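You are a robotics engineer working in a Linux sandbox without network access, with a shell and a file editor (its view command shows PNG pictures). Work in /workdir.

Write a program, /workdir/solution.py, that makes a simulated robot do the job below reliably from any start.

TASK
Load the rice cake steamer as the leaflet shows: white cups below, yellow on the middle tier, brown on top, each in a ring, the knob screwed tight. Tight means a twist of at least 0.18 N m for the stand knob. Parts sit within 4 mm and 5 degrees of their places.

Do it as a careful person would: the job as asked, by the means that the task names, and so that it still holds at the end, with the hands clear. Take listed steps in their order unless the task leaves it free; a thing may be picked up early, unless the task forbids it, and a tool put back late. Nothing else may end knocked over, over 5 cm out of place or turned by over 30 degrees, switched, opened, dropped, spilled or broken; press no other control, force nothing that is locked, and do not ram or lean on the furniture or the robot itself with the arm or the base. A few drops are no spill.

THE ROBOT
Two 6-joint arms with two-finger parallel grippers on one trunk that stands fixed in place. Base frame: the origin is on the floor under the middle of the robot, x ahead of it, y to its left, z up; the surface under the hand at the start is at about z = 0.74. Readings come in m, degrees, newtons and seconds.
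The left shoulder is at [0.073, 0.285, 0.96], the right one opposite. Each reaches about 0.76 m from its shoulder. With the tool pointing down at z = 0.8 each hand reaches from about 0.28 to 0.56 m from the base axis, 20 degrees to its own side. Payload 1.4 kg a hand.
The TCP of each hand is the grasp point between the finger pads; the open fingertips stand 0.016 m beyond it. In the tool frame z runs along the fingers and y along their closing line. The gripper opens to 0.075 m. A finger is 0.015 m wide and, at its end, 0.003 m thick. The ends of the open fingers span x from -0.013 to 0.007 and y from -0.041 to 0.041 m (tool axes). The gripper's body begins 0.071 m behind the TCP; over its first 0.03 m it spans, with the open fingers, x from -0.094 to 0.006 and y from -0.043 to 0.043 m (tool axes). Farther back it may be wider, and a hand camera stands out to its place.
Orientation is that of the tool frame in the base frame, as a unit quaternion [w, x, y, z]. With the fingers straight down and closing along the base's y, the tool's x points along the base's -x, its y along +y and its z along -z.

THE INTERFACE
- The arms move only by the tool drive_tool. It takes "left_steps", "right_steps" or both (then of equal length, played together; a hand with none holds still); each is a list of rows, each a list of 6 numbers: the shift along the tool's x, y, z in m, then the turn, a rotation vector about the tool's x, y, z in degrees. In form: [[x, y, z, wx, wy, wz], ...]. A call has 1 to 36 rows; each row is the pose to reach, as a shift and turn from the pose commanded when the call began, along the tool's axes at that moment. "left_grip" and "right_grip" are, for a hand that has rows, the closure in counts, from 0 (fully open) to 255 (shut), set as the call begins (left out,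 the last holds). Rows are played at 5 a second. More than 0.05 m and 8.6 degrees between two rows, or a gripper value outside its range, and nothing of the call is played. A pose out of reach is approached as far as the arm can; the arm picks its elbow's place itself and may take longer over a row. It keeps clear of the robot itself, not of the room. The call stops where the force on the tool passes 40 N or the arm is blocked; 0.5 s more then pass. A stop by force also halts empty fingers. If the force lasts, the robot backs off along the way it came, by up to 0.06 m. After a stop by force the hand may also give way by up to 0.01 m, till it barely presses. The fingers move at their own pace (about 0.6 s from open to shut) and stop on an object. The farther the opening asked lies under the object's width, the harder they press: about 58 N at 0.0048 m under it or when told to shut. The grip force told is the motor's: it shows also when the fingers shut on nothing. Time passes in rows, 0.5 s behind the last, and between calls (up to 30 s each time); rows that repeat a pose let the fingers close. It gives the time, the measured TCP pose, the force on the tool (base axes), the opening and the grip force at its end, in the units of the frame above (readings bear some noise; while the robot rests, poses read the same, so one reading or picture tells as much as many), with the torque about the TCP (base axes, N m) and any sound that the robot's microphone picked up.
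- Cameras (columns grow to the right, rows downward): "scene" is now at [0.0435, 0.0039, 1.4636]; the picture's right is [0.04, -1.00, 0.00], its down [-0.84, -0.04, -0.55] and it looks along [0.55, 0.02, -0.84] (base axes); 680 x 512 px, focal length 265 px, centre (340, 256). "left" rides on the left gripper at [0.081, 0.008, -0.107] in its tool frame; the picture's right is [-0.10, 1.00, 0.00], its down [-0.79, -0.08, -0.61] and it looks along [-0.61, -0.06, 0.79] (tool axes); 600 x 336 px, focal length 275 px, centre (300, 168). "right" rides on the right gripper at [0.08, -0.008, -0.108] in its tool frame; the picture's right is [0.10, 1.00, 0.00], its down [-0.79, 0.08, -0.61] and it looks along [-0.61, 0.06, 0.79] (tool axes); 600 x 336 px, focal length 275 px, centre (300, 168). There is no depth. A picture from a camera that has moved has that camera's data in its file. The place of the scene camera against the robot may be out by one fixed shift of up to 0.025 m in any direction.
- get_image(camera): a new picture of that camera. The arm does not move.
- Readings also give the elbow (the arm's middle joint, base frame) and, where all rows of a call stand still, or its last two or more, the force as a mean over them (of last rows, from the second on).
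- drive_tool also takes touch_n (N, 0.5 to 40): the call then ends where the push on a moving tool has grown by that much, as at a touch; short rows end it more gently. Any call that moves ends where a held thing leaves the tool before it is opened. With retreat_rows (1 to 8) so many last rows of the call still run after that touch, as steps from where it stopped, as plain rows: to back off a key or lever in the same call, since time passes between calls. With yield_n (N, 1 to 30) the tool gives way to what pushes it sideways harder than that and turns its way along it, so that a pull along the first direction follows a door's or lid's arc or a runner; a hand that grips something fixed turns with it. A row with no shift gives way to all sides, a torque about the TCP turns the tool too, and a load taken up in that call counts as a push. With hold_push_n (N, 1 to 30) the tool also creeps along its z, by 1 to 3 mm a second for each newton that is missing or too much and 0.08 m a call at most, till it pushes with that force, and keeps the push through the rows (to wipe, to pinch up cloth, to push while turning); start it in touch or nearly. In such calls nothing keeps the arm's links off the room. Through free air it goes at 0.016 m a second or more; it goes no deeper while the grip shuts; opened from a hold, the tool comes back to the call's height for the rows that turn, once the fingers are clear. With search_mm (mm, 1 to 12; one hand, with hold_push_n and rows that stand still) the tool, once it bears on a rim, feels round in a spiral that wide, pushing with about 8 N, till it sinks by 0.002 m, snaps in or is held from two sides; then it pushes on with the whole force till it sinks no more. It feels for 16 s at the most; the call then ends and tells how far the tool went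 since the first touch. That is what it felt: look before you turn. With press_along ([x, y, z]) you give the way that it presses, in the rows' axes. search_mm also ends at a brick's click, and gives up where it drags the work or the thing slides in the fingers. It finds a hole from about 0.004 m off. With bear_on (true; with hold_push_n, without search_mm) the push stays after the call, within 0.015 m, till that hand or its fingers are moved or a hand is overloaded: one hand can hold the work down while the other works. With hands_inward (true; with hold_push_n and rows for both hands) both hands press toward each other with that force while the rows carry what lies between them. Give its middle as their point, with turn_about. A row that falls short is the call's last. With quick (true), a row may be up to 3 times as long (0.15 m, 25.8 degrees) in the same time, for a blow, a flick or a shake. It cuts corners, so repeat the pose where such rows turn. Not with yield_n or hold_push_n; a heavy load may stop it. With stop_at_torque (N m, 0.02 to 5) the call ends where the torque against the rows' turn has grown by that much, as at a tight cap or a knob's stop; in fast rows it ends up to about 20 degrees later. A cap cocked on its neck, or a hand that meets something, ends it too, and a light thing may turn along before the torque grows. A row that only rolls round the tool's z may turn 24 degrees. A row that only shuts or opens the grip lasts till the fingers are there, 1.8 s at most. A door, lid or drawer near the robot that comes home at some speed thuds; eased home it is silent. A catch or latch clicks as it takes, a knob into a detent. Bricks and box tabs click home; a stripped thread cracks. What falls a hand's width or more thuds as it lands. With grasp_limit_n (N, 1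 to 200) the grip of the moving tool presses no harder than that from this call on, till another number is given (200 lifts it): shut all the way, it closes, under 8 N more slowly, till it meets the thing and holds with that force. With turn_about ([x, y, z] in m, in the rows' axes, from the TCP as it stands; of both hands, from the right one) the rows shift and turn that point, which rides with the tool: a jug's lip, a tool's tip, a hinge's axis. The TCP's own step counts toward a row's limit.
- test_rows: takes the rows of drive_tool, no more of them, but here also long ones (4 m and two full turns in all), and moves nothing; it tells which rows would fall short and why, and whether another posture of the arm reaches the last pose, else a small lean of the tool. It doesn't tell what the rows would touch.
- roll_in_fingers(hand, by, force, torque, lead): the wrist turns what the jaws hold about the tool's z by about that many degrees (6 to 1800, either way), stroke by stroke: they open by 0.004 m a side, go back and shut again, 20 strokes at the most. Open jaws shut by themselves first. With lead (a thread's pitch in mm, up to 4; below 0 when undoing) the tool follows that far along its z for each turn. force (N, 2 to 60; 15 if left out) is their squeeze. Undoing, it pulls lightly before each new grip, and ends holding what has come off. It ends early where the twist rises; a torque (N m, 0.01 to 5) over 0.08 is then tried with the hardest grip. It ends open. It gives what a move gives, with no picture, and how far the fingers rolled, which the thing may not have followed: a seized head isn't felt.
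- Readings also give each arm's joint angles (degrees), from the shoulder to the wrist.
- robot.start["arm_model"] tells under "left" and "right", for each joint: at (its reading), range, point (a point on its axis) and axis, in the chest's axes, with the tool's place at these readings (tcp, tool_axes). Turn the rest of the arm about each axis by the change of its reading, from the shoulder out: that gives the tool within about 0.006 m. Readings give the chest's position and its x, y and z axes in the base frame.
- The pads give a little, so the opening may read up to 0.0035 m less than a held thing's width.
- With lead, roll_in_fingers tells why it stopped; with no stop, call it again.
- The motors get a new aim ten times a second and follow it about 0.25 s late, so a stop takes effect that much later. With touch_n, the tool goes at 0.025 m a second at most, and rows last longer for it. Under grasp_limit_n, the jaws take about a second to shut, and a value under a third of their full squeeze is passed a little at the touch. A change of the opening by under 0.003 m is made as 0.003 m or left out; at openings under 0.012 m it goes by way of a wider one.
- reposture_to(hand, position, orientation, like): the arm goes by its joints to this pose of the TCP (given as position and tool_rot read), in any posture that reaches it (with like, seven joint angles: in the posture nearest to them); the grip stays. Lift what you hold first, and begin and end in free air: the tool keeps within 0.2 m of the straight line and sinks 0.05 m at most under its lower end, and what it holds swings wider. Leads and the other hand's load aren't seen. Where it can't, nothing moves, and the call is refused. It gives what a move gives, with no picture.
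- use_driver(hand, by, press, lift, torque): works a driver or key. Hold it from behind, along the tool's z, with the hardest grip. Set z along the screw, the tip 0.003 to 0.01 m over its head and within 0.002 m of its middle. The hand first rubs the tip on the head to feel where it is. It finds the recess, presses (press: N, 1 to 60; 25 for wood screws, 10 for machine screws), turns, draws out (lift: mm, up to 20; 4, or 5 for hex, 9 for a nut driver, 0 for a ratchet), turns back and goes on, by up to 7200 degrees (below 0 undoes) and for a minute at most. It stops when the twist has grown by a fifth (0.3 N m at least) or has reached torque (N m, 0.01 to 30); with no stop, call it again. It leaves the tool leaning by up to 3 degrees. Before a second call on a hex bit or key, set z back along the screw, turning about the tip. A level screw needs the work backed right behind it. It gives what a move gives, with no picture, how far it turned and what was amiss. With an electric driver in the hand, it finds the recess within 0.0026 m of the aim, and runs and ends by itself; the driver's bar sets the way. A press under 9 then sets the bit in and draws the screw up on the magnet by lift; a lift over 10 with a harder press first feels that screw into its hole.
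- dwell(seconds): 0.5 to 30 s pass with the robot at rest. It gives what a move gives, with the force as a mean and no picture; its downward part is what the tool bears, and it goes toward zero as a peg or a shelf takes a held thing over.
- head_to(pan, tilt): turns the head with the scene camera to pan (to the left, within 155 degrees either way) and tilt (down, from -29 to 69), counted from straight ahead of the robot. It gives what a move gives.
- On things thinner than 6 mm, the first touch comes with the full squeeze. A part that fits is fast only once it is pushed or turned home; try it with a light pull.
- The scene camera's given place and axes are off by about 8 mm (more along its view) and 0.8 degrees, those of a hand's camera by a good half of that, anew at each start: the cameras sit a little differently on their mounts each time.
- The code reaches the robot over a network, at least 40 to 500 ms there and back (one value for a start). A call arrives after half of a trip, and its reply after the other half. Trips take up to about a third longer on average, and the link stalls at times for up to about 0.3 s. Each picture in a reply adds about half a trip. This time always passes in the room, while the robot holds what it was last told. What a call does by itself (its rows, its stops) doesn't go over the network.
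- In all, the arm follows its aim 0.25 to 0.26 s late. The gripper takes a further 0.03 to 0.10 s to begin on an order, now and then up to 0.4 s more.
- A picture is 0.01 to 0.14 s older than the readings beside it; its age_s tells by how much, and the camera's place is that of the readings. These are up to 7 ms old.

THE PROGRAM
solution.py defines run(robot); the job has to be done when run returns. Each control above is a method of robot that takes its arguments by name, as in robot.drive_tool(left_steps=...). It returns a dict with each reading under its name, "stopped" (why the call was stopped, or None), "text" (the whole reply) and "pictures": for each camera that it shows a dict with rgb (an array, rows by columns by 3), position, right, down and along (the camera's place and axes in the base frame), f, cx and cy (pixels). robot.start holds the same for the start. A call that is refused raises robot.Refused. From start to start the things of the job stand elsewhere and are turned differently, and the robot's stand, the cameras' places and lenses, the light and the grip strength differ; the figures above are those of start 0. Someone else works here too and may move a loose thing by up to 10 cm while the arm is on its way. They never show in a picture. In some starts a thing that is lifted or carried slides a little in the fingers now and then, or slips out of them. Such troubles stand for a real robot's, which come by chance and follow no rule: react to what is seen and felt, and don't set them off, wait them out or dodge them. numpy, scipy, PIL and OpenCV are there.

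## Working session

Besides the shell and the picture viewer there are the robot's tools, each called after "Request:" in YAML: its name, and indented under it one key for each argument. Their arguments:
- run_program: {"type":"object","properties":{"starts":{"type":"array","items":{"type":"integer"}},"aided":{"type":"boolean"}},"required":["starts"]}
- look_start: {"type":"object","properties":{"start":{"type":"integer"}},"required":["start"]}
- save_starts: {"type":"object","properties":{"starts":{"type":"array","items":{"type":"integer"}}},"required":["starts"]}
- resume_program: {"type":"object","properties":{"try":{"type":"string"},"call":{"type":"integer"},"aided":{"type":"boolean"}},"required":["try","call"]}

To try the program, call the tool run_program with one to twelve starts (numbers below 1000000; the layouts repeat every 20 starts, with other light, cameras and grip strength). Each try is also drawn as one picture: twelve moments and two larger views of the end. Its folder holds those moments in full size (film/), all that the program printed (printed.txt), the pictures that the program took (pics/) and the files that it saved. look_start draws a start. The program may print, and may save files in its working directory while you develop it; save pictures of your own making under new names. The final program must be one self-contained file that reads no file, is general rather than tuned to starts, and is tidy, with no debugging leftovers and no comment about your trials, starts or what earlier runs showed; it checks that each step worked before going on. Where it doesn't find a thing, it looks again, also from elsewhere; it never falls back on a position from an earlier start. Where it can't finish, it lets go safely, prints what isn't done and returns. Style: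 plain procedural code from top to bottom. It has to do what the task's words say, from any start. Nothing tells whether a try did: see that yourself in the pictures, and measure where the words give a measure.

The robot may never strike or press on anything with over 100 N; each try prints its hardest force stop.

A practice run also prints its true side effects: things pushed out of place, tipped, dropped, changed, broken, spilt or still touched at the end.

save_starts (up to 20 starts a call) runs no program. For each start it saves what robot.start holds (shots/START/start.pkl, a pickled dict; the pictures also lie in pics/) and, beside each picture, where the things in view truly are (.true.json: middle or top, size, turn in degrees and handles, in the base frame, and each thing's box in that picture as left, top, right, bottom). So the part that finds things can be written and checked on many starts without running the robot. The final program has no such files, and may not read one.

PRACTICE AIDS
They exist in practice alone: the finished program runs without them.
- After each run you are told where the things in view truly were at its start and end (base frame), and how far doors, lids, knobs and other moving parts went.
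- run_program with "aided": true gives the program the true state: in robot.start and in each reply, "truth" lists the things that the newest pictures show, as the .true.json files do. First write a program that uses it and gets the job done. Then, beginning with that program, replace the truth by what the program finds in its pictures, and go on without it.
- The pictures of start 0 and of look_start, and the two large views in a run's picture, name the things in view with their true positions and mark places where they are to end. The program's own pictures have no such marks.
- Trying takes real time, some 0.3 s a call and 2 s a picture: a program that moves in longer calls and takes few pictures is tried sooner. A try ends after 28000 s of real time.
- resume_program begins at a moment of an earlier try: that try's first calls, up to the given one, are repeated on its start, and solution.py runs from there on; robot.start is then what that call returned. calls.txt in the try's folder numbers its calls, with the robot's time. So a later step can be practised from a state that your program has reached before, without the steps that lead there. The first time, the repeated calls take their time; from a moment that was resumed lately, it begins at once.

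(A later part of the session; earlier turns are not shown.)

```bash
cd /workdir; cat parts/50_calib.py parts/55_find.py
```

```text
# ---------------------------------------------------------------- the table, seen from the head

def table_map(view, z):
    """The picture laid out on the table's grid, as if all that it shows were at height z."""
    X, Y = np.meshgrid(GRID_X, GRID_Y, indexing="ij")
    return sample(view["rgb"], project(view, np.stack([X, Y, np.full(X.shape, z)], -1)))


def map_room(job, view):
    """Find the mat, the foot of the leaflet behind it and the limit to the right."""
    image = cv2.GaussianBlur(table_map(view, MAT_Z), (0, 0), 1)
    lit = image.mean(2) > 20
    job["cast"] = np.median(warmth(image)[lit & (warmth(image) < np.percentile(warmth(image)[lit], 3) + 0.2)]) + 0.66
    warm = warmth(image) - job["cast"]
    rows, columns = np.nonzero(ndimage.binary_opening((warm < -0.42) & lit, disc(4)))
    if len(rows) < 5000:
        return False
    blue = GRID_X[rows] + 1j * GRID_Y[columns]
    boxes = [(w, np.percentile((blue / w).real, [0.4, 99.6]), np.percentile((blue / w).imag, [0.2, 99.8]))
             for w in np.exp(1j * np.radians(np.arange(-15, 15.1, 0.5)))]
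    w, (near, far), (right, left) = min(boxes, key=lambda box: np.ptp(box[1]) * np.ptp(box[2]))
    grid = (GRID_X[:, None] + 1j * GRID_Y) / w
    job["mat"] = np.minimum.reduce([grid.real - near, far - grid.real, grid.imag - right, left - grid.imag])
    job["front"] = w, near
    job["wall"] = (w * (near + 1j * right)).imag - 0.3
    pale = (abs(warm) < 0.35) & lit & (grid.real > far + 0.02) & (grid.imag > right) & (grid.imag < left)
    pale = ndimage.binary_opening(ndimage.binary_closing(pale, disc(2)), np.ones((8, 35)))
    job["back"] = ndimage.minimum_filter1d(np.where(pale.any(0), GRID_X[pale.argmax(0)], 1.0), 41)
    return True


def steel_discs(job, view, count):
    """The rough middles of the plates: grey discs on a coloured ground."""
    image = table_map(view, MAT_Z + 0.01)
    grey = ((abs(warmth(image) - job["cast"]) < 0.3) & (image.mean(2) > 0.75 * np.median(image.mean(2)[job["mat"] > 0]))).astype(np.float32)
    inner, outer = np.pad(disc(38), 12).astype(np.float32), disc(50).astype(np.float32)
    outer[np.pad(disc(45), 5) > 0] = 0
    score = cv2.filter2D(grey, -1, inner / inner.sum() - outer / outer.sum()) * (job["mat"] > -0.04)
    middles = []
    while len(middles) < count and score.max() > 0.4:
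        i, j = np.unravel_index(score.argmax(), score.shape)
        middles.append(np.array([GRID_X[i], GRID_Y[j], MAT_Z + 0.01]))
        cv2.circle(score, (int(j), int(i)), 70, 0, -1)
    return middles


def post_contrast(view, middle):
    """How clearly a thin bar rises from a plate's middle."""
    foot, tip = project(view, middle + np.outer([0.06, 0.135], UP))
    across = np.array([tip[1] - foot[1], foot[0] - tip[0]]) / np.linalg.norm(tip - foot)
    unit = view["f"] * POST_R / np.linalg.norm(middle + 0.1 * UP - view["p"])
    strip = sample(view["rgb"], np.linspace(foot, tip, 24)[:, None] + np.outer(np.arange(-12, 13) * unit / 2, across))
    bend = np.linalg.norm(strip[:, 4:-4] - (strip[:, :-8] + strip[:, 8:]) / 2, axis=2)
    return float(np.percentile(bend[:, 4:-4], 30, axis=0).max())


# ---------------------------------------------------------------- calibration

def viewpoint(job, arm, target, distance=0.2, heading=None, tilt=None):
    """A free pose from which the hand's camera sees the target in front of its fingers."""
    hand = arm["hand"]
    toward = bearing(target - SHOULDER[hand])
    grid = np.stack(np.meshgrid(toward + np.arange(-105, 106, 15.0), np.arange(-20, 46, 10.0), [0.0],
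                                distance * np.array([1, 1.2, 1.45, 1.75, 2.1])), -1).reshape(-1, 4)
    R = axes_of(np.c_[np.zeros((len(grid), 3)), grid[:, :3]])
    sight = np.array([-0.4, 0, 0.917])
    poses = np.c_[target - (R @ sight) * grid[:, 3:] - R @ arm["mount"][0], grid[:, :3]]
    cost = grid[:, 3] / distance * 60 + abs(grid[:, 1] - (5 if tilt is None else tilt))
    cost += abs(wrap(grid[:, 0] - (true_pose(arm)[3] if heading is None else toward + heading))) * (0.1 if heading is None else 0.6)
    cost += 1.5 * np.maximum(60 - joints_for(arm, poses)[:, 2], 0)
    fit = (joint_room(arm, poses) > 5) & (np.hypot(*(poses[:, :2] - SHOULDER[hand][:2]).T) > 0.2)
    poses, cost = poses[fit], cost[fit]
    if len(poses):
        fit = clearance(job, arm, poses, body_points(arm), obstacles(job)) > job["doubt"]
        poses, cost = poses[fit], cost[fit]
    return poses[cost.argmin()] if len(poses) else None


def sighting(view, found, **labels):
    """A plate's pose in the camera's axes, weighted by how well it is known."""
    to_camera = np.kron(np.eye(2), view["R"].T)
    cov = to_camera @ found["cov"] @ to_camera.T
    if "hand" in labels:
        cov += np.diag([0.0005] * 3 + [0.002] * 3) ** 2
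    return dict(labels, p=view["R"].T @ (found["p"] - view["p"]), R=view["R"].T @ found["R"],
                weight=np.linalg.cholesky(np.linalg.inv(cov)).T)


def adjust(job, head, sightings, mounts, plates):
    """Fit the joints' offsets, the cameras' mounts and the plates' poses to all sightings."""
    def mount_of(hand, x):
        place, axes = job["arms"][hand]["told_mount"]
        return place + x[:3], from_rotvec(x[3:]) @ axes

    def misfit(x):
        arms, head_error, poses = dict(zip(HANDS, x[:38].reshape(2, 19))), x[38:44], x[44:].reshape(-1, 6)
        rows = []
        for seen in sightings:
            if "hand" in seen:
                p, R = real_forward(seen["hand"], arms[seen["hand"]], seen["q"])
                place, axes = mount_of(seen["hand"], arms[seen["hand"]][13:])
                p, R = p + R @ place, R @ axes
            else:
                p, R = head["p"] + head_error[:3], from_rotvec(head_error[3:]) @ head["R"]
            pose = poses[seen["plate"]]
            plate = from_rotvec([*pose[3:5], 0]) @ turn(2, pose[5])
            plate = plate @ turn(2, 90 * np.round(bearing((plate.T @ R @ seen["R"])[:, 0]) / 90))
            rows.append(seen["weight"] @ np.r_[R.T @ (pose[:3] - p) - seen["p"], cv2.Rodrigues(R.T @ plate @ seen["R"].T)[0][:, 0]])
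        for hand, errors in arms.items():
            tips, ahead = np.array([[0.0055, 0.0388, 0.016], [0.0055, -0.0388, 0.016]]), np.array([0.0, 30, 90, 60, 0, 0])
            (place, axes), (seen_place, seen_axes) = mount_of(hand, errors[13:]), mount_of(hand, mounts[hand])
            rows += [(errors[:10] - [0, 0, 0, 0, 0, 0, 0.45, 0.7, 0, 0]) / [1, 0.8, 1, 4, 4, 4, 0.2, 0.3, 0.7, 0.7], errors[16:] / 0.4,
                     (real_forward(hand, errors, ahead)[0] - forward(hand, ahead)[0]) / 0.003,
                     ((tips - place) @ axes - (tips - seen_place) @ seen_axes).ravel() / 0.0004]
        rows += [head_error / [0.015, 0.015, 0.015, 0.7, 0.7, 0.7],
                 (poses[0, 2:5] - [MAT_Z + STAND_PLATE_H, 0, 0]) / [0.0005, 0.05, 0.05]]
        return np.concatenate(rows)

    start = np.concatenate([np.r_[job["arms"][h]["errors"], mounts[h]] for h in HANDS] + [job["head_error"]]
                           + [np.r_[plate["p"], 0, 0, bearing(plate["R"][:, 0])] for plate in plates])
    scale = np.concatenate([[1] * 10 + [0.003] * 6 + [1] * 3] * 2 + [[0.003] * 3 + [1] * 3] * (1 + len(plates)))
    x = least_squares(misfit, start, x_scale=scale, max_nfev=8).x
    fit = least_squares(misfit, x, x_scale=scale, loss="soft_l1", f_scale=2, max_nfev=8)
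    for hand, errors in zip(HANDS, fit.x[:38].reshape(2, 19)):
        job["arms"][hand].update(errors=errors[:13], mount=mount_of(hand, errors[13:]))
    job["head_error"] = fit.x[38:44]
    for plate, pose in zip(plates, fit.x[44:].reshape(-1, 6)):
        plate.update(p=pose[:3], R=from_rotvec([*pose[3:5], 0]) @ turn(2, pose[5]))
    return np.linalg.norm(fit.fun[:6 * len(sightings)].reshape(-1, 6), axis=1)


def calibrate(job):
    """Find the plates, and use them to learn where the hands and cameras really are."""
    job["head_error"] = np.zeros(6)
    for arm in job["arms"].values():
        park(job, arm)
        arm.update(errors=np.zeros(13), mount=arm["told_mount"])
    head = look_from_head(job)
    middles = steel_discs(job, head, 3) if map_room(job, head) else []
    if len(middles) < 3:
        return False
    middles.sort(key=lambda middle: -post_contrast(head, middle))
    plates, sightings = [], []
    for index, middle in enumerate(middles):
        p = onto_plane(head, project(head, middle), UP * (MAT_Z + (PLATE_THICK if index else STAND_PLATE_H)))
        plates.append({"kind": "tier", "p": p, "R": np.eye(3)})
        seen = find_plate(head, p, reach=0.02)
        if seen:
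            sightings.append(sighting(head, seen, plate=index))
            plates[-1]["R"] = seen["R"]
    job.update(top=plates[0], things=plates[1:], doubt=0.035, clutter=[(*plates[0]["p"][:2], 0.03, MAT_Z + 0.17), (0.4, 0.0, 1.0, MAT_Z + 0.05)])
    mounts = {}
    for hand, arm in job["arms"].items():
        views = [make_view(job["robot"].start["pictures"][hand])]
        tour = [(0, -50, 0), (0, 0, 25), (0, 50, 0), (0, 0, -10)] + [(1, -60, 10), (2, 60, -10)] * (hand == "left")
        for index, heading, tilt in tour:
            pose = viewpoint(job, arm, plates[index]["p"], 0.24, heading, tilt)
            if pose is not None and travel(job, arm, pose):
                views.append(look(job, arm))
                for number, plate in enumerate(plates):
                    seen = find_plate(views[-1], plate["p"], reach=0.08, least=9)
                    if seen:
                        sightings.append(sighting(views[-1], seen, plate=number, hand=hand, q=views[-1]["q"]))
        park(job, arm)
        mounts[hand], contrast = find_mount(arm, views)
        if contrast < 0.1 or sum(seen.get("hand") == hand for seen in sightings) < 2:
            return False
    misses = adjust(job, head, sightings, mounts, plates)
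    job.update(doubt=0.022, clutter=[])
    return misses.max() < 12


# ---------------------------------------------------------------- finding the loose things

def on_table(job):
    """The part of the grid where loose things can be."""
    grid = np.dstack(np.meshgrid(GRID_X, GRID_Y, indexing="ij"))
    return (job["mat"] > -0.25) & (grid[..., 0] < job["back"] - 0.02) & (from_front(job, grid) > -0.035)


def batter_colour(view, cup):
    """The colour inside a cup, or None where it is no batter's."""
    inside = cup["p"] + np.vstack([circle(r, 0, 12) for r in (0.004, 0.009, 0.014)]) @ cup["R"].T
    rgb = sample(view["rgb"], project(view, inside)[None])[0] + 6
    tints = np.log(rgb[:, :2] / rgb[:, 1:]) * [2, 1]
    gaps = np.linalg.norm(TINTS * [2, 1] - np.median(tints, 0), axis=2).min(0)
    uneven = np.percentile(np.linalg.norm(tints - np.median(tints, 0), axis=1), 70)
    too_dark = gaps.argmin() == 0 and np.median(rgb) < 0.9 * np.median(view["rgb"])
    return None if gaps.min() + 2 * uneven > 0.7 or too_dark else COLOURS[gaps.argmin()]


def darkness(view, knobs):
    """How much darker the picture is at each of these places than all round it."""
    def brightness(radius):
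        return sample(view["rgb"].max(2) + 5, project(view, knobs[:, None] + circle(radius, -0.012, 10)))

    return 1 - np.percentile(brightness(0.006), 40, axis=1) / np.maximum(np.percentile(brightness(0.034), 35, axis=1), 1)


def resting_poses(job, height):
    """Every pose in which a thing can stand: on the mat, on the table, or leaning over the mat's edge."""
    X, Y = np.meshgrid(GRID_X, GRID_Y, indexing="ij")
    mat, outward = job["mat"], -np.dstack(np.gradient(job["mat"], GRID))
    centres, axes = [], []
    for where, z, slope in ((mat > -0.01, MAT_Z, 0), (mat < -0.01, TABLE_Z, 0), (abs(mat + 0.02) < 0.025, 0.745, 0.38)):
        where &= on_table(job)
        centres.append(np.c_[X[where], Y[where], np.full(where.sum(), z + height)])
        axes.append(np.c_[slope * outward[where], np.ones(where.sum())])
    axes = np.vstack(axes)
    return np.vstack(centres), axes / np.linalg.norm(axes, axis=1)[:, None]


def in_sight(job, view, points):
    """Which of the points lie in the picture, and neither on a plate nor behind the loaded stand."""
    pixels = project(view, points)
    seen = ((pixels > 8) & (pixels < np.array(view["rgb"].shape[1::-1]) - 8)).all(1)
    for tier in job["things"]:
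        if tier["kind"] == "tier":
            seen &= np.hypot(*(points - tier["p"]).T[:2]) > PLATE_R + 0.005
    for z in np.linspace(MAT_Z + 0.025, job["top"]["p"][2] + (CUP_H if job["filled"] else 0.008), 4):
        seen &= np.hypot(*(onto_plane(view, pixels, UP * z) - job["top"]["p"]).T[:2]) > PLATE_R
    return seen


def table_poses(job, view, kind):
    """The resting poses of a cup or the knob that a picture could show."""
    centres, axes = resting_poses(job, HEIGHTS[kind])
    seen = in_sight(job, view, centres)
    return centres[seen], axes[seen]


def stand_poses(job):
    """Poses in which a cup may come to rest on the top plate, clear of the filled rings: upright or leaning."""
    g = np.arange(-0.09, 0.09, 0.003)
    places = job["top"]["p"] + np.array([(x, y, CUP_H) for x in g for y in g if 0.025 < np.hypot(x, y) < 0.09])
    for ring in job["filled"]:
        places = places[np.hypot(*(places - ring_place(job, ring)).T[:2]) > 0.03]
    axes = np.vstack([UP, circle(0.3, 0.954, 8), circle(0.6, 0.8, 10)])
    return np.vstack([places + UP * (0.001 + 0.017 * np.hypot(*axis[:2])) for axis in axes]), np.repeat(axes, len(places), 0)


def facing(view, centres, axes):
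    """How squarely things turn their tops to the camera: 1 from straight above, 0 from the side."""
    sight = view["p"] - centres
    return (sight * axes).sum(-1) / np.linalg.norm(sight, axis=-1)


def find_loose(view, kind, centres, axes):
    """The cups or knobs that a picture seems to show in or near any of these poses, the likeliest first."""
    seen = (facing(view, centres, axes) > 0.2) & (np.linalg.norm(view["p"] - centres, axis=1) < (0.4 if "q" in view else 1.5))
    centres, axes, found = centres[seen], axes[seen], []
    marks = np.full(len(centres) + 1, -1.0)
    for i in range(0, len(centres), 8000):
        part = slice(i, min(i + 8000, len(centres)))
        marks[part] = outline_marks(view, kind, centres[part], axes[part], "q" in view, 24)
        if kind == "knob":
            marks[part] *= np.clip(darkness(view, centres[part]) / 0.4, 0, 1)
    for _ in range(22 if kind == "cup" else 4):
        best = marks.argmax()
        if marks[best] < 0.15:
            break
        marks[:-1][np.hypot(*(centres - centres[best]).T[:2]) < 0.04] = -1
        thing = fit_outline(view, kind, centres[best], axes_along(axes[best]), 0.003, 3 if axes[best, 2] > 0.99 else 8)
        thing["colour"] = batter_colour(view, thing) if kind == "cup" else None
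        if (thing["colour"] or kind == "knob") and facing(view, thing["p"], thing["R"][:, 2]) > 0.18:
            found.append(thing)
    return sorted(found, key=lambda thing: -thing["mark"])


def find_fallen(job, view):
    """The cup that a close picture shows most clearly lying on its side, on the table or on the top plate, or None."""
    X, Y = np.meshgrid(GRID_X[::2], GRID_Y[::2], indexing="ij")
    mat, plate = job["mat"][::2, ::2], job["top"]["p"]
    ground = np.where(np.hypot(X - plate[0], Y - plate[1]) < PLATE_R, plate[2] + 0.002, np.where(mat > -0.004, MAT_Z, TABLE_Z))
    middles = np.dstack([X, Y, ground + 0.021])[on_table(job)[::2, ::2]]
    pixels = project(view, middles)
    beyond_fingers = ((pixels > 20) & (pixels < [2 * view["c"][0] - 20, view["c"][1] - 15])).all(1)
    middles = middles[beyond_fingers & (np.linalg.norm(view["p"] - middles, axis=1) < 0.33)]
    middles = middles[in_sight(job, view, middles) | (middles[:, 2] > MAT_Z + 0.03)]
    if len(middles) == 0:
        return None
    small = {"rgb": cv2.pyrDown(view["rgb"]), "f": view["f"] / 2, "c": view["c"] / 2, "p": view["p"], "R": view["R"]}
    axes, found = circle(0.983, 0.182, 16), []
    marks = np.array([fallen_marks(small, middles + CUP_H / 2 * axis, axis, True, 12) for axis in axes])
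    for _ in range(8):
        way, best = np.unravel_index(marks.argmax(), marks.shape)
        marks[:, np.hypot(*(middles - middles[best]).T[:2]) < 0.025] = -1
        cup = fit_outline(view, "cup", middles[best] + CUP_H / 2 * axes[way], axes_along(axes[way]), 0.003, 8)
        rim = onto_plane(view, project(view, middle_of(cup)), middles[best] - 0.007 * UP) + CUP_H / 2 * UP
        standing = fit_outline(view, "cup", rim, np.eye(3), [0.008, 0.008, 0.004], 2)
        if cup["mark"] > max(FAIR + 0.03, standing["mark"] - 0.03) and abs(lean(cup["R"]) - 80) < 14:
            found.append(cup)
    return max(found, key=lambda cup: cup["mark"], default=None)


def loose(job, kind, colour=None):
    return [thing for thing in job["things"] if thing["kind"] == kind and colour in (None, thing.get("colour"))]


def is_fallen(thing):
    return thing["kind"] == "cup" and lean(thing["R"]) > FALLEN


def forget(job, thing):
    job["things"] = [other for other in job["things"] if other is not thing]


def cups_left(job, colour):
    """How many cups of a colour have yet to go on the stand."""
    level = COLOURS.index(colour)
    return 0 if level < job["level"] else 4 - len(job["filled"]) * (level == job["level"])


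def missing(job):
    """What has yet to go on the stand and is not listed on the table."""
    cups = [colour for colour in COLOURS if len(loose(job, "cup", colour)) < cups_left(job, colour)]
    return cups + ["knob"] * (not loose(job, "knob")) + ["tier"] * (len(loose(job, "tier")) < 2 - job["level"])


def notice(job, view, kinds=("cup",)):
    """Bring the list of loose things up to date with a picture. True if it shows one that was not listed there."""
    fresh = False
    for kind in kinds:
        for seen in find_loose(view, kind, *table_poses(job, view, kind)):
            near = [thing for thing in job["things"] if thing["kind"] != "tier" and flat_distance(thing["p"], seen["p"]) < 0.035]
            if seen["mark"] > SURE and not near and not (kind == "knob" and loose(job, "knob")):
                job["things"].append(seen)
                fresh = True
            elif seen["mark"] > 0.6 and near and np.linalg.norm(seen["p"] - view["p"]) < 0.3:
                if near[0].get("colour") == seen["colour"] and not is_fallen(near[0]):
                    near[0].update(p=seen["p"], R=seen["R"], lost=False)
    return fresh


def notice_stray(job, view):
    """List a cup that a close picture shows out of its ring on the stand, or on its side, in place of any listed there."""
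    colour = COLOURS[job["level"]]
    strays = [cup for cup in find_loose(view, "cup", *stand_poses(job)) if cup["mark"] > SURE and cup["colour"] == colour
              and all(flat_distance(cup["p"], ring_place(job, ring)) > 0.025 for ring in job["filled"])]
    cup = strays[0] if strays else find_fallen(job, view)
    if cup is not None:
        for other in loose(job, "cup"):
            if flat_distance(middle_of(other), middle_of(cup)) < 0.03:
                forget(job, other)
        job["things"] += [dict(cup, colour=colour) for colour in missing(job)[:1] if colour in COLOURS]


def notice_tier(job, view, place):
    """List a tier that a close picture shows near a place, unless it is listed already."""
    for reach in (0.04, 0.11):
        seen = find_plate(view, np.r_[place[:2], MAT_Z], reach=reach, spread=[0.05, 0.05, 0.01], least=9)
        if seen and seen["p"][2] < MAT_Z + 0.015 and all(flat_distance(seen["p"], plate["p"]) > 0.1 for plate in [job["top"]] + loose(job, "tier")):
            job["things"].append({"kind": "tier", "p": seen["p"], "R": seen["R"]})


def look_at(job, target, distance=0.22, heading=None, tilt=None):
    """A close picture of a place from the nearer hand that can see it, or None."""
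    for hand in sorted(HANDS, key=lambda hand: flat_distance(SHOULDER[hand], target)):
        pose = viewpoint(job, job["arms"][hand], target, distance, heading, tilt)
        if pose is not None and travel(job, job["arms"][hand], pose, FULL_OPENING):
            return look(job, job["arms"][hand])
    return None


def search_places(job, first):
    """Places all over the mat and along its edges: those near a given place first, or else those beyond the other cups."""
    X, Y = np.meshgrid(GRID_X[30::65], GRID_Y[30::80], indexing="ij")
    near = (job["mat"][30::65, 30::80] > -0.09) & (X < job["back"][30::80])
    middle = np.mean([thing["p"] for thing in job["things"] if thing["kind"] != "tier"] or [job["top"]["p"]], 0) + [0.2, 0, 0]
    return sorted(np.c_[X[near], Y[near], np.full(near.sum(), MAT_Z + 0.02)], key=lambda p: flat_distance(p, (first + [middle])[0]))


def see_top(job, view):
    """Correct the top plate's pose by a picture. False if the picture does not show enough of it."""
    top = job["top"]
    for reach, spread, holes in ((0.012, 0.003, 5), (0.11, 0.03, 9)):
        seen = find_plate(view, top["p"], top["R"], reach, [spread, spread, 0.0015], 0.7, holes)
        if seen and abs(seen["p"][2] - top["p"][2]) < 0.006 and (seen["holes"] >= 9 or abs(bearing((top["R"].T @ seen["R"])[:, 0])) < 3):
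            top.update(p=seen["p"], R=turn(2, bearing(seen["R"][:, 0])))
            return True
    return False


def find_stand(job, arm):
    """Look for the stand from high up all round its last place, without tilting what the hand holds."""
    heading, tilt, side = to_polar(arm["hand"], true_pose(arm))[3:] if arm["held"] else np.zeros(3)
    places = np.r_[job["top"]["p"][:2], 0.975] + np.vstack([circle(0.09, 0, 5), circle(0.19, 0, 7)])
    poses = [np.r_[p, bearing(p - SHOULDER[arm["hand"]]) + heading, tilt, side] for p in places]
    poses.sort(key=lambda pose: flat_distance(pose[:3] + axes_of(pose) @ [-0.08, 0, 0.16], job["top"]["p"]))
    found, clutter = False, job["clutter"]
    if true_pose(arm)[2] < 0.95:
        rise(job, arm, 0.96 - true_pose(arm)[2])
    job["clutter"] = clutter + [(*job["top"]["p"][:2], 0.11, POST_TOP)]
    for pose in poses:
        if not found and joint_room(arm, pose) > 2 and travel(job, arm, pose):
            found = see_top(job, look(job, arm))
    job["clutter"] = clutter
    return found


def keep_hidden(job, former):
    """List again what the head does not show, where there is no doubt about it. Gives the places of the rest."""
    unseen = [thing for thing in former if all(flat_distance(thing["p"], other["p"]) > 0.025 for other in job["things"])]
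    for kind, colour, count in [("knob", None, 1)] + [("cup", colour, cups_left(job, colour)) for colour in COLOURS]:
        alike = [thing for thing in unseen if thing["kind"] == kind and thing.get("colour") == colour]
        if len(alike) + len(loose(job, kind, colour)) == count:
            job["things"] += [thing for thing in alike if not thing.get("lost")]
    unseen.sort(key=lambda thing: not thing.get("lost"))
    return [thing["p"] for thing in unseen if not any(thing is other for other in job["things"])]


def survey(job):
    """List the loose things anew: from the head, and from the hands for whatever the head does not show."""
    for arm in job["arms"].values():
        park(job, arm)
    head = look_from_head(job)
    if job["surveys"] and not see_top(job, head):
        find_stand(job, job["arms"][min(HANDS, key=lambda hand: flat_distance(SHOULDER[hand], job["top"]["p"]))])
    discs = [p for p in steel_discs(job, head, 3) if flat_distance(p, job["top"]["p"]) > 0.13]
    former = job["things"]
    kept = [tier for tier in loose(job, "tier") if any(flat_distance(p, tier["p"]) < 0.02 for p in discs) and not tier.get("lost")]
    kept += [cup for cup in former if is_fallen(cup) and not cup.get("lost")]
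    job.update(things=kept, stale=False, surveys=job["surveys"] + 1, clutter=[(0.4, 0.0, 1.0, MAT_Z + 0.05)])
    notice(job, head, ("cup", "knob"))
    likely = [p for p in discs * ("tier" in missing(job)) if all(flat_distance(p, tier["p"]) > 0.025 for tier in loose(job, "tier"))]
    likely += keep_hidden(job, former)
    for count, place in enumerate(likely + likely[:1] * 2 + search_places(job, likely), job["surveys"]):
        view = look_at(job, place, heading=(-60, 0, 60)[count % 3], tilt=-10) if missing(job) else None
        if view is not None:
            if "tier" in missing(job):
                notice_tier(job, view, place)
            notice(job, view, ("cup", "knob"))
            if job["surveys"] > 1 and set(missing(job)) & set(COLOURS):
                notice_stray(job, view)
    job["clutter"] = []
    return not missing(job)
```

```bash
cd /workdir; cat parts/60_plan.py parts/70_cups.py
```

```text
# ---------------------------------------------------------------- choosing a grip

def pose_at(point, angles, tool_point=GRIP_POINT):
    """The poses with these angles that put a point of the tool at a point of the room."""
    angles = np.asarray(angles, float)
    R = axes_of(np.concatenate([np.zeros(angles.shape), angles], -1))
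    return np.concatenate([point - R @ tool_point, angles], -1)


def rate_poses(job, arm, poses, opening, skip=None, lift=HOVER):
    """A mark for each working pose, from its room to move and its gap to other things; under 0 is unfit."""
    marks, points, cylinders = np.full(len(poses), -9.0), hand_points(arm["hand"], opening), obstacles(job, skip)
    room = np.minimum(joint_room(arm, poses), joint_room(arm, raised(poses, lift)) + 1)
    fit, tips = room > 0, points[:, 2] > -0.005
    if fit.any():
        gap = np.minimum(clearance(job, arm, poses[fit], points[~tips], cylinders),
                         clearance(job, arm, raised(poses[fit], 0.008), points[tips], cylinders))
        marks[fit] = np.minimum(np.minimum(room[fit] / 10, 1), np.minimum((gap - 0.002) / 0.01, 1))
    return marks


def rate_grips(job, arm, poses, opening, skip=None, lift=HOVER):
    """As rate_poses, but marked down: an awkward hand, a camera over the robot's own base, a pose like one that has failed."""
    marks = rate_poses(job, arm, poses, opening, skip, lift)
    heading, tilt = wrap(poses[:, 3] - bearing(poses - np.r_[SHOULDER[arm["hand"]], 0, 0, 0])), poses[:, 4]
    favour = 1 - abs(heading) / 900 - abs(tilt - 5) / 150 - 0.3 * (tilt > 35)
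    favour *= np.where((poses[:, :3] + axes_of(poses) @ arm["mount"][0])[:, 0] < 0.17, 0.3, 1)
    for hand, pose in job["failures"]:
        alike = (np.linalg.norm(poses[:, :3] - pose[:3], axis=1) < 0.02) & (hand == arm["hand"])
        favour *= 1 - alike * np.where(abs(wrap(poses[:, 3] - pose[3])) + abs(tilt - pose[4]) < 30, 0.5, 0.1)
    return marks * np.where(marks > 0, np.maximum(favour, 0.01), 1)


def grip_table(job, arm, point, opening, skip=None, lift=HOVER):
    """Poses that grip at a point, and their marks, in rows of one tilt and columns of one heading."""
    tilt, heading = np.meshgrid(TILTS, HEADINGS, indexing="ij")
    poses = pose_at(point, np.dstack([bearing(point - SHOULDER[arm["hand"]]) + heading, tilt, 0 * tilt]))
    return poses, rate_grips(job, arm, poses.reshape(-1, 6), opening, skip, lift).reshape(tilt.shape)


def best_grips(job, arm, point, kind, thing=None, lift=HOVER):
    """For each tilt, the best pose for taking or leaving a thing that is gripped at this point, and its mark."""
    poses, marks = grip_table(job, arm, point, OPENINGS[kind], thing, lift)
    return poses[np.arange(len(TILTS)), marks.argmax(1)], marks.max(1)


def any_grip(job, arm, thing):
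    """The best angles to grip a thing across its width however it lies, so that the hand can right it, and their mark."""
    heading, tilt = (grid.ravel() for grid in np.meshgrid(np.arange(0, 360, 6.0), np.arange(-180, 180, 5.0)))
    angles = pose_of(np.zeros(3), thing["R"] @ turn(2, heading) @ turn(1, -tilt) @ DOWN)[:, 3:]
    fit = (angles[:, 1] >= TILTS[0]) & (angles[:, 1] <= TILTS[-1] + 5) & (abs(angles[:, 2]) < 13)
    marks = rate_grips(job, arm, pose_at(grip_place(thing), angles[fit]), OPENINGS[thing["kind"]], thing)
    marks *= (1 - abs(angles[fit, 2]) / 60) / (1 + (np.maximum(abs(tilt[fit] - 10) - 25, 0) / 30) ** 2)
    return angles[fit][marks.argmax()], marks.max()


def grip_place(thing):
    return thing["p"] + GRIP_HEIGHTS[thing["kind"]] * thing["R"][:, 2]


def standing_grip(kind, spot):
    """Where a thing is gripped that stands upright on a spot."""
    return spot + UP * (HEIGHTS[kind] + GRIP_HEIGHTS[kind])


def best_pair(takes, leaves):
    """The mark of the best tilt for taking a thing and leaving it, and the angles for both."""
    marks = np.minimum(takes[1], leaves[1])
    return marks.max(), takes[0][marks.argmax(), 3:], leaves[0][marks.argmax(), 3:]


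def spot_cost(job, spot, near):
    """A place's distance from a given one, and more for lying close to the table's front edge."""
    return flat_distance(spot, near) + 2 * max(0.08 - from_front(job, spot), 0)


def free_spots(job, near, radius, count):
    """Clear places of some radius on the mat, the nearest to a given place first."""
    X, Y = np.meshgrid(GRID_X[::12], GRID_Y[::12], indexing="ij")
    room = job["mat"][::12, ::12] - 0.012
    for x, y, size, _ in obstacles(job):
        room = np.minimum(room, np.hypot(X - x, Y - y) - size - 0.02)
    spots = np.c_[X[room > radius], Y[room > radius], np.full((room > radius).sum(), MAT_Z)]
    return sorted(spots, key=lambda spot: spot_cost(job, spot, near))[:count]


def plan_move(job, things, seats):
    """The best move of one of these things to one of the seats {name: place}, or to a stop on the mat, or None.

    It is (arm, thing, angles to take it, angles to leave it, the seat's name or None, the place).
    """
    if not things:
        return None
    kind, arms = things[0]["kind"], job["arms"]
    takes = {(hand, i): best_grips(job, arms[hand], grip_place(thing), kind, thing) for hand in HANDS for i, thing in enumerate(things)}
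    leaves = {(hand, name): best_grips(job, arms[hand], standing_grip(kind, seat), kind, lift=0.035) for hand in HANDS for name, seat in seats.items()}
    ease = {name: max(leaves[hand, name][1].max() for hand in HANDS) for name in seats}
    options = []
    for (hand, i), take in takes.items():
        for name, seat in seats.items():
            mark, first, last = best_pair(take, leaves[hand, name])
            if mark > max(0.1, min(0.45, 0.8 * ease[name], 0.8 * max(takes[h, i][1].max() for h in HANDS))):
                options.append((mark - 1.5 * ease[name], (arms[hand], things[i], first, last, name, seat)))
    for spot in [] if options else free_spots(job, np.array([0.42, 0.02]), CUP_R, 40):
        there = {hand: best_grips(job, arms[hand], standing_grip(kind, spot), kind) for hand in HANDS}
        onward = max(best_pair(there[hand], leave)[0] for (hand, _), leave in leaves.items())
        for (hand, i), take in takes.items():
            mark, first, last = best_pair(take, there[hand])
            if min(mark, onward) > 0:
                options.append((min(mark, onward) + 0.2 * (mark + onward), (arms[hand], things[i], first, last, None, spot)))
        if options and max(option[0] for option in options) > 0.95:
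            break
    return max(options, key=lambda option: option[0])[1] if options else None


# ---------------------------------------------------------------- taking and leaving

def grip_on(arm, z):
    """The point on the pads' middle line that is at the height z."""
    p, R = true_place(arm)
    return GRIP_POINT + UP * (z - (p + R @ GRIP_POINT)[2]) / R[2, 2]


def held_place(arm):
    p, R = true_place(arm)
    return p + R @ arm["held"]["p"], R @ arm["held"]["R"]


def hold(arm, thing):
    """Note how a thing lies in the hand."""
    p, R = true_place(arm)
    arm["held"] = dict(thing, p=R.T @ (thing["p"] - p), R=R.T @ thing["R"])


def holding(job, arm):
    """Whether the fingers still hold their thing; if it is gone, the table has to be surveyed again."""
    if arm["held"] is not None and abs(arm["opening"] - WIDTHS[arm["held"]["kind"]]) > 0.005:
        job["things"].append(dict(arm["held"], p=np.r_[held_place(arm)[0][:2], MAT_Z + HEIGHTS[arm["held"]["kind"]]], R=np.eye(3), lost=True))
        arm["held"], job["stale"] = None, True
    return arm["held"] is not None


def rise(job, arm, height=HOVER):
    """Go straight up, as far as the arm reaches."""
    poses = [raised(true_pose(arm), height * share) for share in (1, 0.8, 0.6, 0.4)]
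    return straight(job, arm, next((pose for pose in poses if joint_room(arm, pose) > 0), poses[-1]))


def let_go(job, arm, opening):
    arm["held"] = None
    drive(job, arm, [slack(arm)] * 4, opening=opening)


def grip(job, arm, force):
    """Shut the fingers till they press on something."""
    for _ in range(3):
        drive(job, arm, [arm["aim"]] * 2, opening=0, grasp_limit_n=force)
        if arm["reply"][arm["hand"] + "_finger_force"] > 0.5 * min(force, 30):
            break


def shut_on(job, arm, thing):
    """Shut the fingers on a thing and lift it; where they miss, open them and draw back."""
    before = arm["opening"]
    drive(job, arm, [slack(arm)])
    grip(job, arm, GRIP_FORCES[thing["kind"]])
    hold(arm, thing)
    forget(job, thing)
    if holding(job, arm):
        arm["held"]["p"][1] -= grip_place(arm["held"])[1]
    else:
        let_go(job, arm, before)
    rise(job, arm)
    return holding(job, arm)


def see_again(view, thing, spread, tilt=4, least=FAIR):
    """Correct a thing's pose by a close picture. False if it is not there."""
    if thing["kind"] == "tier":
        seen = find_plate(view, thing["p"], thing["R"], 3 * spread, spread, tilt)
    else:
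        seen = fit_outline(view, thing["kind"], thing["p"], thing["R"], [spread, spread, min(spread, 0.003 + tilt / 4000)], tilt)
    if seen is None or seen.get("mark", 1) < least:
        return False
    thing.update(p=seen["p"], R=seen["R"])
    return True


def find_again(job, view, thing, spread):
    """Correct a thing's pose by a close picture; where it is not there, the table has to be surveyed again."""
    colour = thing.get("colour")
    if see_again(view, thing, spread) and (colour is None or is_fallen(thing) or batter_colour(view, thing) in (None, colour)):
        return True
    job["stale"] = thing["lost"] = True
    if colour is not None:
        notice_stray(job, view)
    return False


def close_in(job, arm, thing, angles):
    """Bring the open fingers round a thing, looking at it from above and once more from between them."""
    opening = OPENINGS[thing["kind"]]
    if not travel(job, arm, raised(pose_at(grip_place(thing), angles), HOVER), opening=opening):
        return False
    view = look(job, arm)
    job["stale"] |= notice(job, view)
    if not find_again(job, view, thing, 0.007):
        return False
    for _ in range(3):
        pose = pose_at(grip_place(thing), angles)
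        if rate_poses(job, arm, pose[None], opening, thing)[0] < 0:
            break
        if flat_distance(true_pose(arm), pose) > 0.008:
            straight(job, arm, raised(pose, 0.03))
        if not straight(job, arm, pose) or not find_again(job, look(job, arm), thing, 0.004):
            break
        place = grip_place(thing)
        if abs(grip_on(arm, place[2])[2]) < 0.006 and trim(job, arm, grip_on(arm, place[2]), place, 0.002):
            return True
        rise(job, arm, 0.025)
    rise(job, arm)
    return False


def take(job, arm, thing, angles):
    """Pick a thing up, and note the pose where that fails."""
    pose = pose_at(grip_place(thing), angles)
    if close_in(job, arm, thing, angles) and shut_on(job, arm, thing):
        return True
    job["failures"].append((arm["hand"], pose))
    return False


def see_held(arm, view):
    """Correct how a thing lies in the hand, in which it may have slid."""
    p, R = held_place(arm)
    thing = dict(arm["held"], p=p, R=R)
    seen = see_again(view, thing, 0.003, 6, FAINT) or see_again(view, thing, 0.007, 15, FAINT)
    hold(arm, thing)
    return seen


def upright_pose(job, arm, point, target, angles, opening):
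    """The pose that puts a point of the held thing at a target, with that thing as upright as the arm can hold it."""
    R = axes_of(np.r_[0, 0, 0, angles])
    correction = -to_rotvec(axes_along(R @ arm["held"]["R"][:, 2]))
    poses = np.array([pose_at(target, pose_of(target, from_rotvec(share * correction) @ R)[3:], point) for share in (1, 0.75, 0.5, 0.25, 0)])
    marks = rate_poses(job, arm, poses, opening, lift=0.02)
    return poses[np.argmax(marks >= min(0.25, marks.max()))]


def foot_of(arm):
    """The middle of the held thing's underside, in tool axes."""
    return arm["held"]["p"] - HEIGHTS[arm["held"]["kind"]] * arm["held"]["R"][:, 2]


def set_down(job, arm, spot, angles):
    """Stand the held thing on the mat, or lay it there if it leans too far."""
    held, foot, height = arm["held"], foot_of(arm), HEIGHTS[arm["held"]["kind"]]
    pose = upright_pose(job, arm, foot, spot, angles, OPENINGS[held["kind"]])
    R = axes_of(pose) @ held["R"]
    slope = np.sin(np.radians(lean(R)))
    edge = max((PLATE_R if held["kind"] == "tier" else FOOT_R) * slope, CUP_R * slope - height * R[2, 2])
    if not travel(job, arm, raised(pose, HOVER + edge / 2)) or not straight(job, arm, raised(pose, edge + 0.006)) or not holding(job, arm):
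        job["failures"].append((arm["hand"], pose))
        return
    place = np.r_[sink(job, arm, foot, spot[2] + edge)[:2], spot[2]]
    let_go(job, arm, OPENINGS[held["kind"]])
    job["things"].append(dict(held, p=place + UP * height, R=turn(2, bearing(R[:, 0])), lost=lean(R) > FALLEN))
    job["stale"] |= lean(R) > FALLEN
    rise(job, arm)


def put_aside(job, arm):
    """Stand whatever the hand holds on a clear place near by, as upright as the arm can."""
    for _ in range(3):
        if not holding(job, arm):
            return
        kind, here, options = arm["held"]["kind"], true_pose(arm), []
        for spot in free_spots(job, here, PLATE_R if kind == "tier" else CUP_R, 100):
            poses, marks = grip_table(job, arm, standing_grip(kind, spot), OPENINGS[kind])
            leans = np.degrees(np.arccos(np.clip(axes_of(poses)[..., 2, :] @ arm["held"]["R"][:, 2], -1, 1)))
            worth = np.where(marks > 0.05, np.minimum(marks, 0.5) - leans / 50 - abs(wrap(poses[..., 3] - here[3])) / 2000, -np.inf)
            options.append((worth.max() - spot_cost(job, spot, here), spot, poses.reshape(-1, 6)[worth.argmax(), 3:]))
        worth, spot, angles = max(options, key=lambda option: option[0], default=(-np.inf, None, None))
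        if worth > -np.inf:
            set_down(job, arm, spot, angles)


def best_hand(job, thing):
    """The arm that can best grip a thing however it lies, with the angles and their mark."""
    return max(((arm, *any_grip(job, arm, thing)) for arm in job["arms"].values()), key=lambda option: option[2])


def stand_up(job, thing):
    """Stand a leaning or fallen thing upright on the mat, or first move a cup that is in the way. False if neither can be done."""
    mover, (arm, angles, mark) = thing, best_hand(job, thing)
    neighbours = [cup for cup in loose(job, "cup") if cup is not thing and flat_distance(cup["p"], thing["p"]) < 0.13]
    for cup in neighbours if mark < 0.08 else []:
        freed, move = best_hand(dict(job, things=[other for other in job["things"] if other is not cup]), thing)[2], best_hand(job, cup)
        if min(freed - 0.05, move[2]) > mark:
            mover, (arm, angles), mark = cup, move[:2], min(freed - 0.05, move[2])
    if mark > 0 and take(job, arm, mover, angles):
        see_held(arm, look(job, arm))
        job["clutter"] = [(*thing["p"][:2], 0.09, TABLE_Z)] * (mover is not thing)
        put_aside(job, arm)
        job["clutter"] = []
    return mark > 0


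def fetch(job, kind, colour, seats):
    """Take a cup or the knob for one of the seats, by way of a stop on the mat where need be.

    Gives the arm that holds it, the seat's name and the angles to leave it, or None.
    """
    idle = 0
    for _ in range(12):
        if job["stale"]:
            survey(job)
        things = loose(job, kind, colour)
        if any(stand_up(job, thing) for thing in things if is_fallen(thing)):
            continue
        plan = plan_move(job, [thing for thing in things if lean(thing["R"]) < LEANING], seats(job))
        if plan is None:
            if not any(stand_up(job, thing) for thing in things if not is_fallen(thing)):
                job["stale"], idle = True, idle + 1
            if idle == 3:
                return None
            continue
        arm, thing, first, last, name, place = plan
        if take(job, arm, thing, first):
            if name is not None:
                return arm, name, last
            set_down(job, arm, place, last)
            put_aside(job, arm)
    return None


# ---------------------------------------------------------------- the cups

def free_rings(job):
    return {ring: ring_place(job, ring) for ring in range(4) if ring not in job["filled"]}


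def put_in_ring(job, arm, ring, angles):
    """Lower the held cup into a ring and let it go."""
    if not travel(job, arm, raised(pose_at(ring_place(job, ring), angles, foot_of(arm)), 0.038)):
        return False
    for _ in range(3):
        view, expected = look(job, arm), ring_place(job, ring)
        if not holding(job, arm) or not see_held(arm, view):
            return False
        if not see_top(job, view):
            find_stand(job, arm)
            return False
        foot, seat = foot_of(arm), ring_place(job, ring)
        pose = upright_pose(job, arm, foot, seat, angles, 0.06)
        if flat_distance(seat, expected) > 0.01 or lean(axes_of(pose) @ arm["held"]["R"]) > 11:
            return False
        straight(job, arm, swung_up(arm, pose, 0.014), stride=0.007)
        if point_slopes(arm, foot, arm["q"])[0][2] > seat[2] + 0.007 and trim(job, arm, foot, seat + UP * 0.0035, 0.001, True):
            end = sink(job, arm, foot, seat[2])
            if holding(job, arm) and flat_distance(end, seat) < 0.0035 and end[2] < seat[2] + 0.008:
                let_go(job, arm, 0.062)
                job["filled"].append(ring)
                rise(job, arm)
                return True
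        rise(job, arm, 0.025)
    return False


def other_ring(job, arm):
    """The best free ring for the held cup at the hand's tilt, with the angles to leave it there, or None."""
    tilt = abs(TILTS - true_pose(arm)[4]).argmin()
    grips = {ring: best_grips(job, arm, seat + UP * CUP_H, "cup", lift=0.035) for ring, seat in free_rings(job).items()}
    ring = max(grips, key=lambda ring: grips[ring][1][tilt])
    return (ring, grips[ring][0][tilt, 3:]) if grips[ring][1][tilt] > 0.3 else None


def check_ring(job, view, ring):
    """Whether a picture shows a cup flat in this ring; None where it cannot tell. A perched cup counts as loose again."""
    rim = ring_place(job, ring) + UP * CUP_H
    cup = fit_outline(view, "cup", rim + UP * 0.001, np.eye(3), 0.003, 8)
    if cup["mark"] < FAIR or facing(view, rim, UP) > 0.87:
        return None
    if lean(cup["R"]) < 4.5 and flat_distance(cup["p"], rim) < 0.005:
        return True
    job["filled"].remove(ring)
    job["things"].append(dict(cup, colour=COLOURS[job["level"]]))
    return False


def confirm_rings(job, rings, view=None):
    """Look at these rings, from one side after the other, till it is clear for each whether its cup sits in it."""
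    for heading in (0, 50, -50, 90, -90):
        if rings and view is None:
            view = look_at(job, np.mean([ring_place(job, ring) for ring in rings], 0) + UP * CUP_H, 0.2, heading, 15)
        if view is not None:
            see_top(job, view)
            rings, view = [ring for ring in rings if check_ring(job, view, ring) is None], None
    if rings:
        job.update(filled=[ring for ring in job["filled"] if ring not in rings], stale=True)


def fill_rings(job):
    """Put the four cups of this level's colour into its rings, and look over them all at the end."""
    for _ in range(14):
        fetched = fetch(job, "cup", COLOURS[job["level"]], free_rings)
        if fetched is None:
            return False
        arm, ring, angles = fetched
        if not put_in_ring(job, arm, ring, angles) and holding(job, arm):
            job["failures"].append((arm["hand"], pose_at(ring_place(job, ring) + UP * CUP_H, angles)))
            ring, angles = other_ring(job, arm) or (None, None)
            if ring is not None:
                put_in_ring(job, arm, ring, angles)
        if ring in job["filled"]:
            confirm_rings(job, [ring], look(job, arm))
        put_aside(job, arm)
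        if len(job["filled"]) == 4:
            confirm_rings(job, list(job["filled"]))
        if len(job["filled"]) == 4:
            return True
    return False
```

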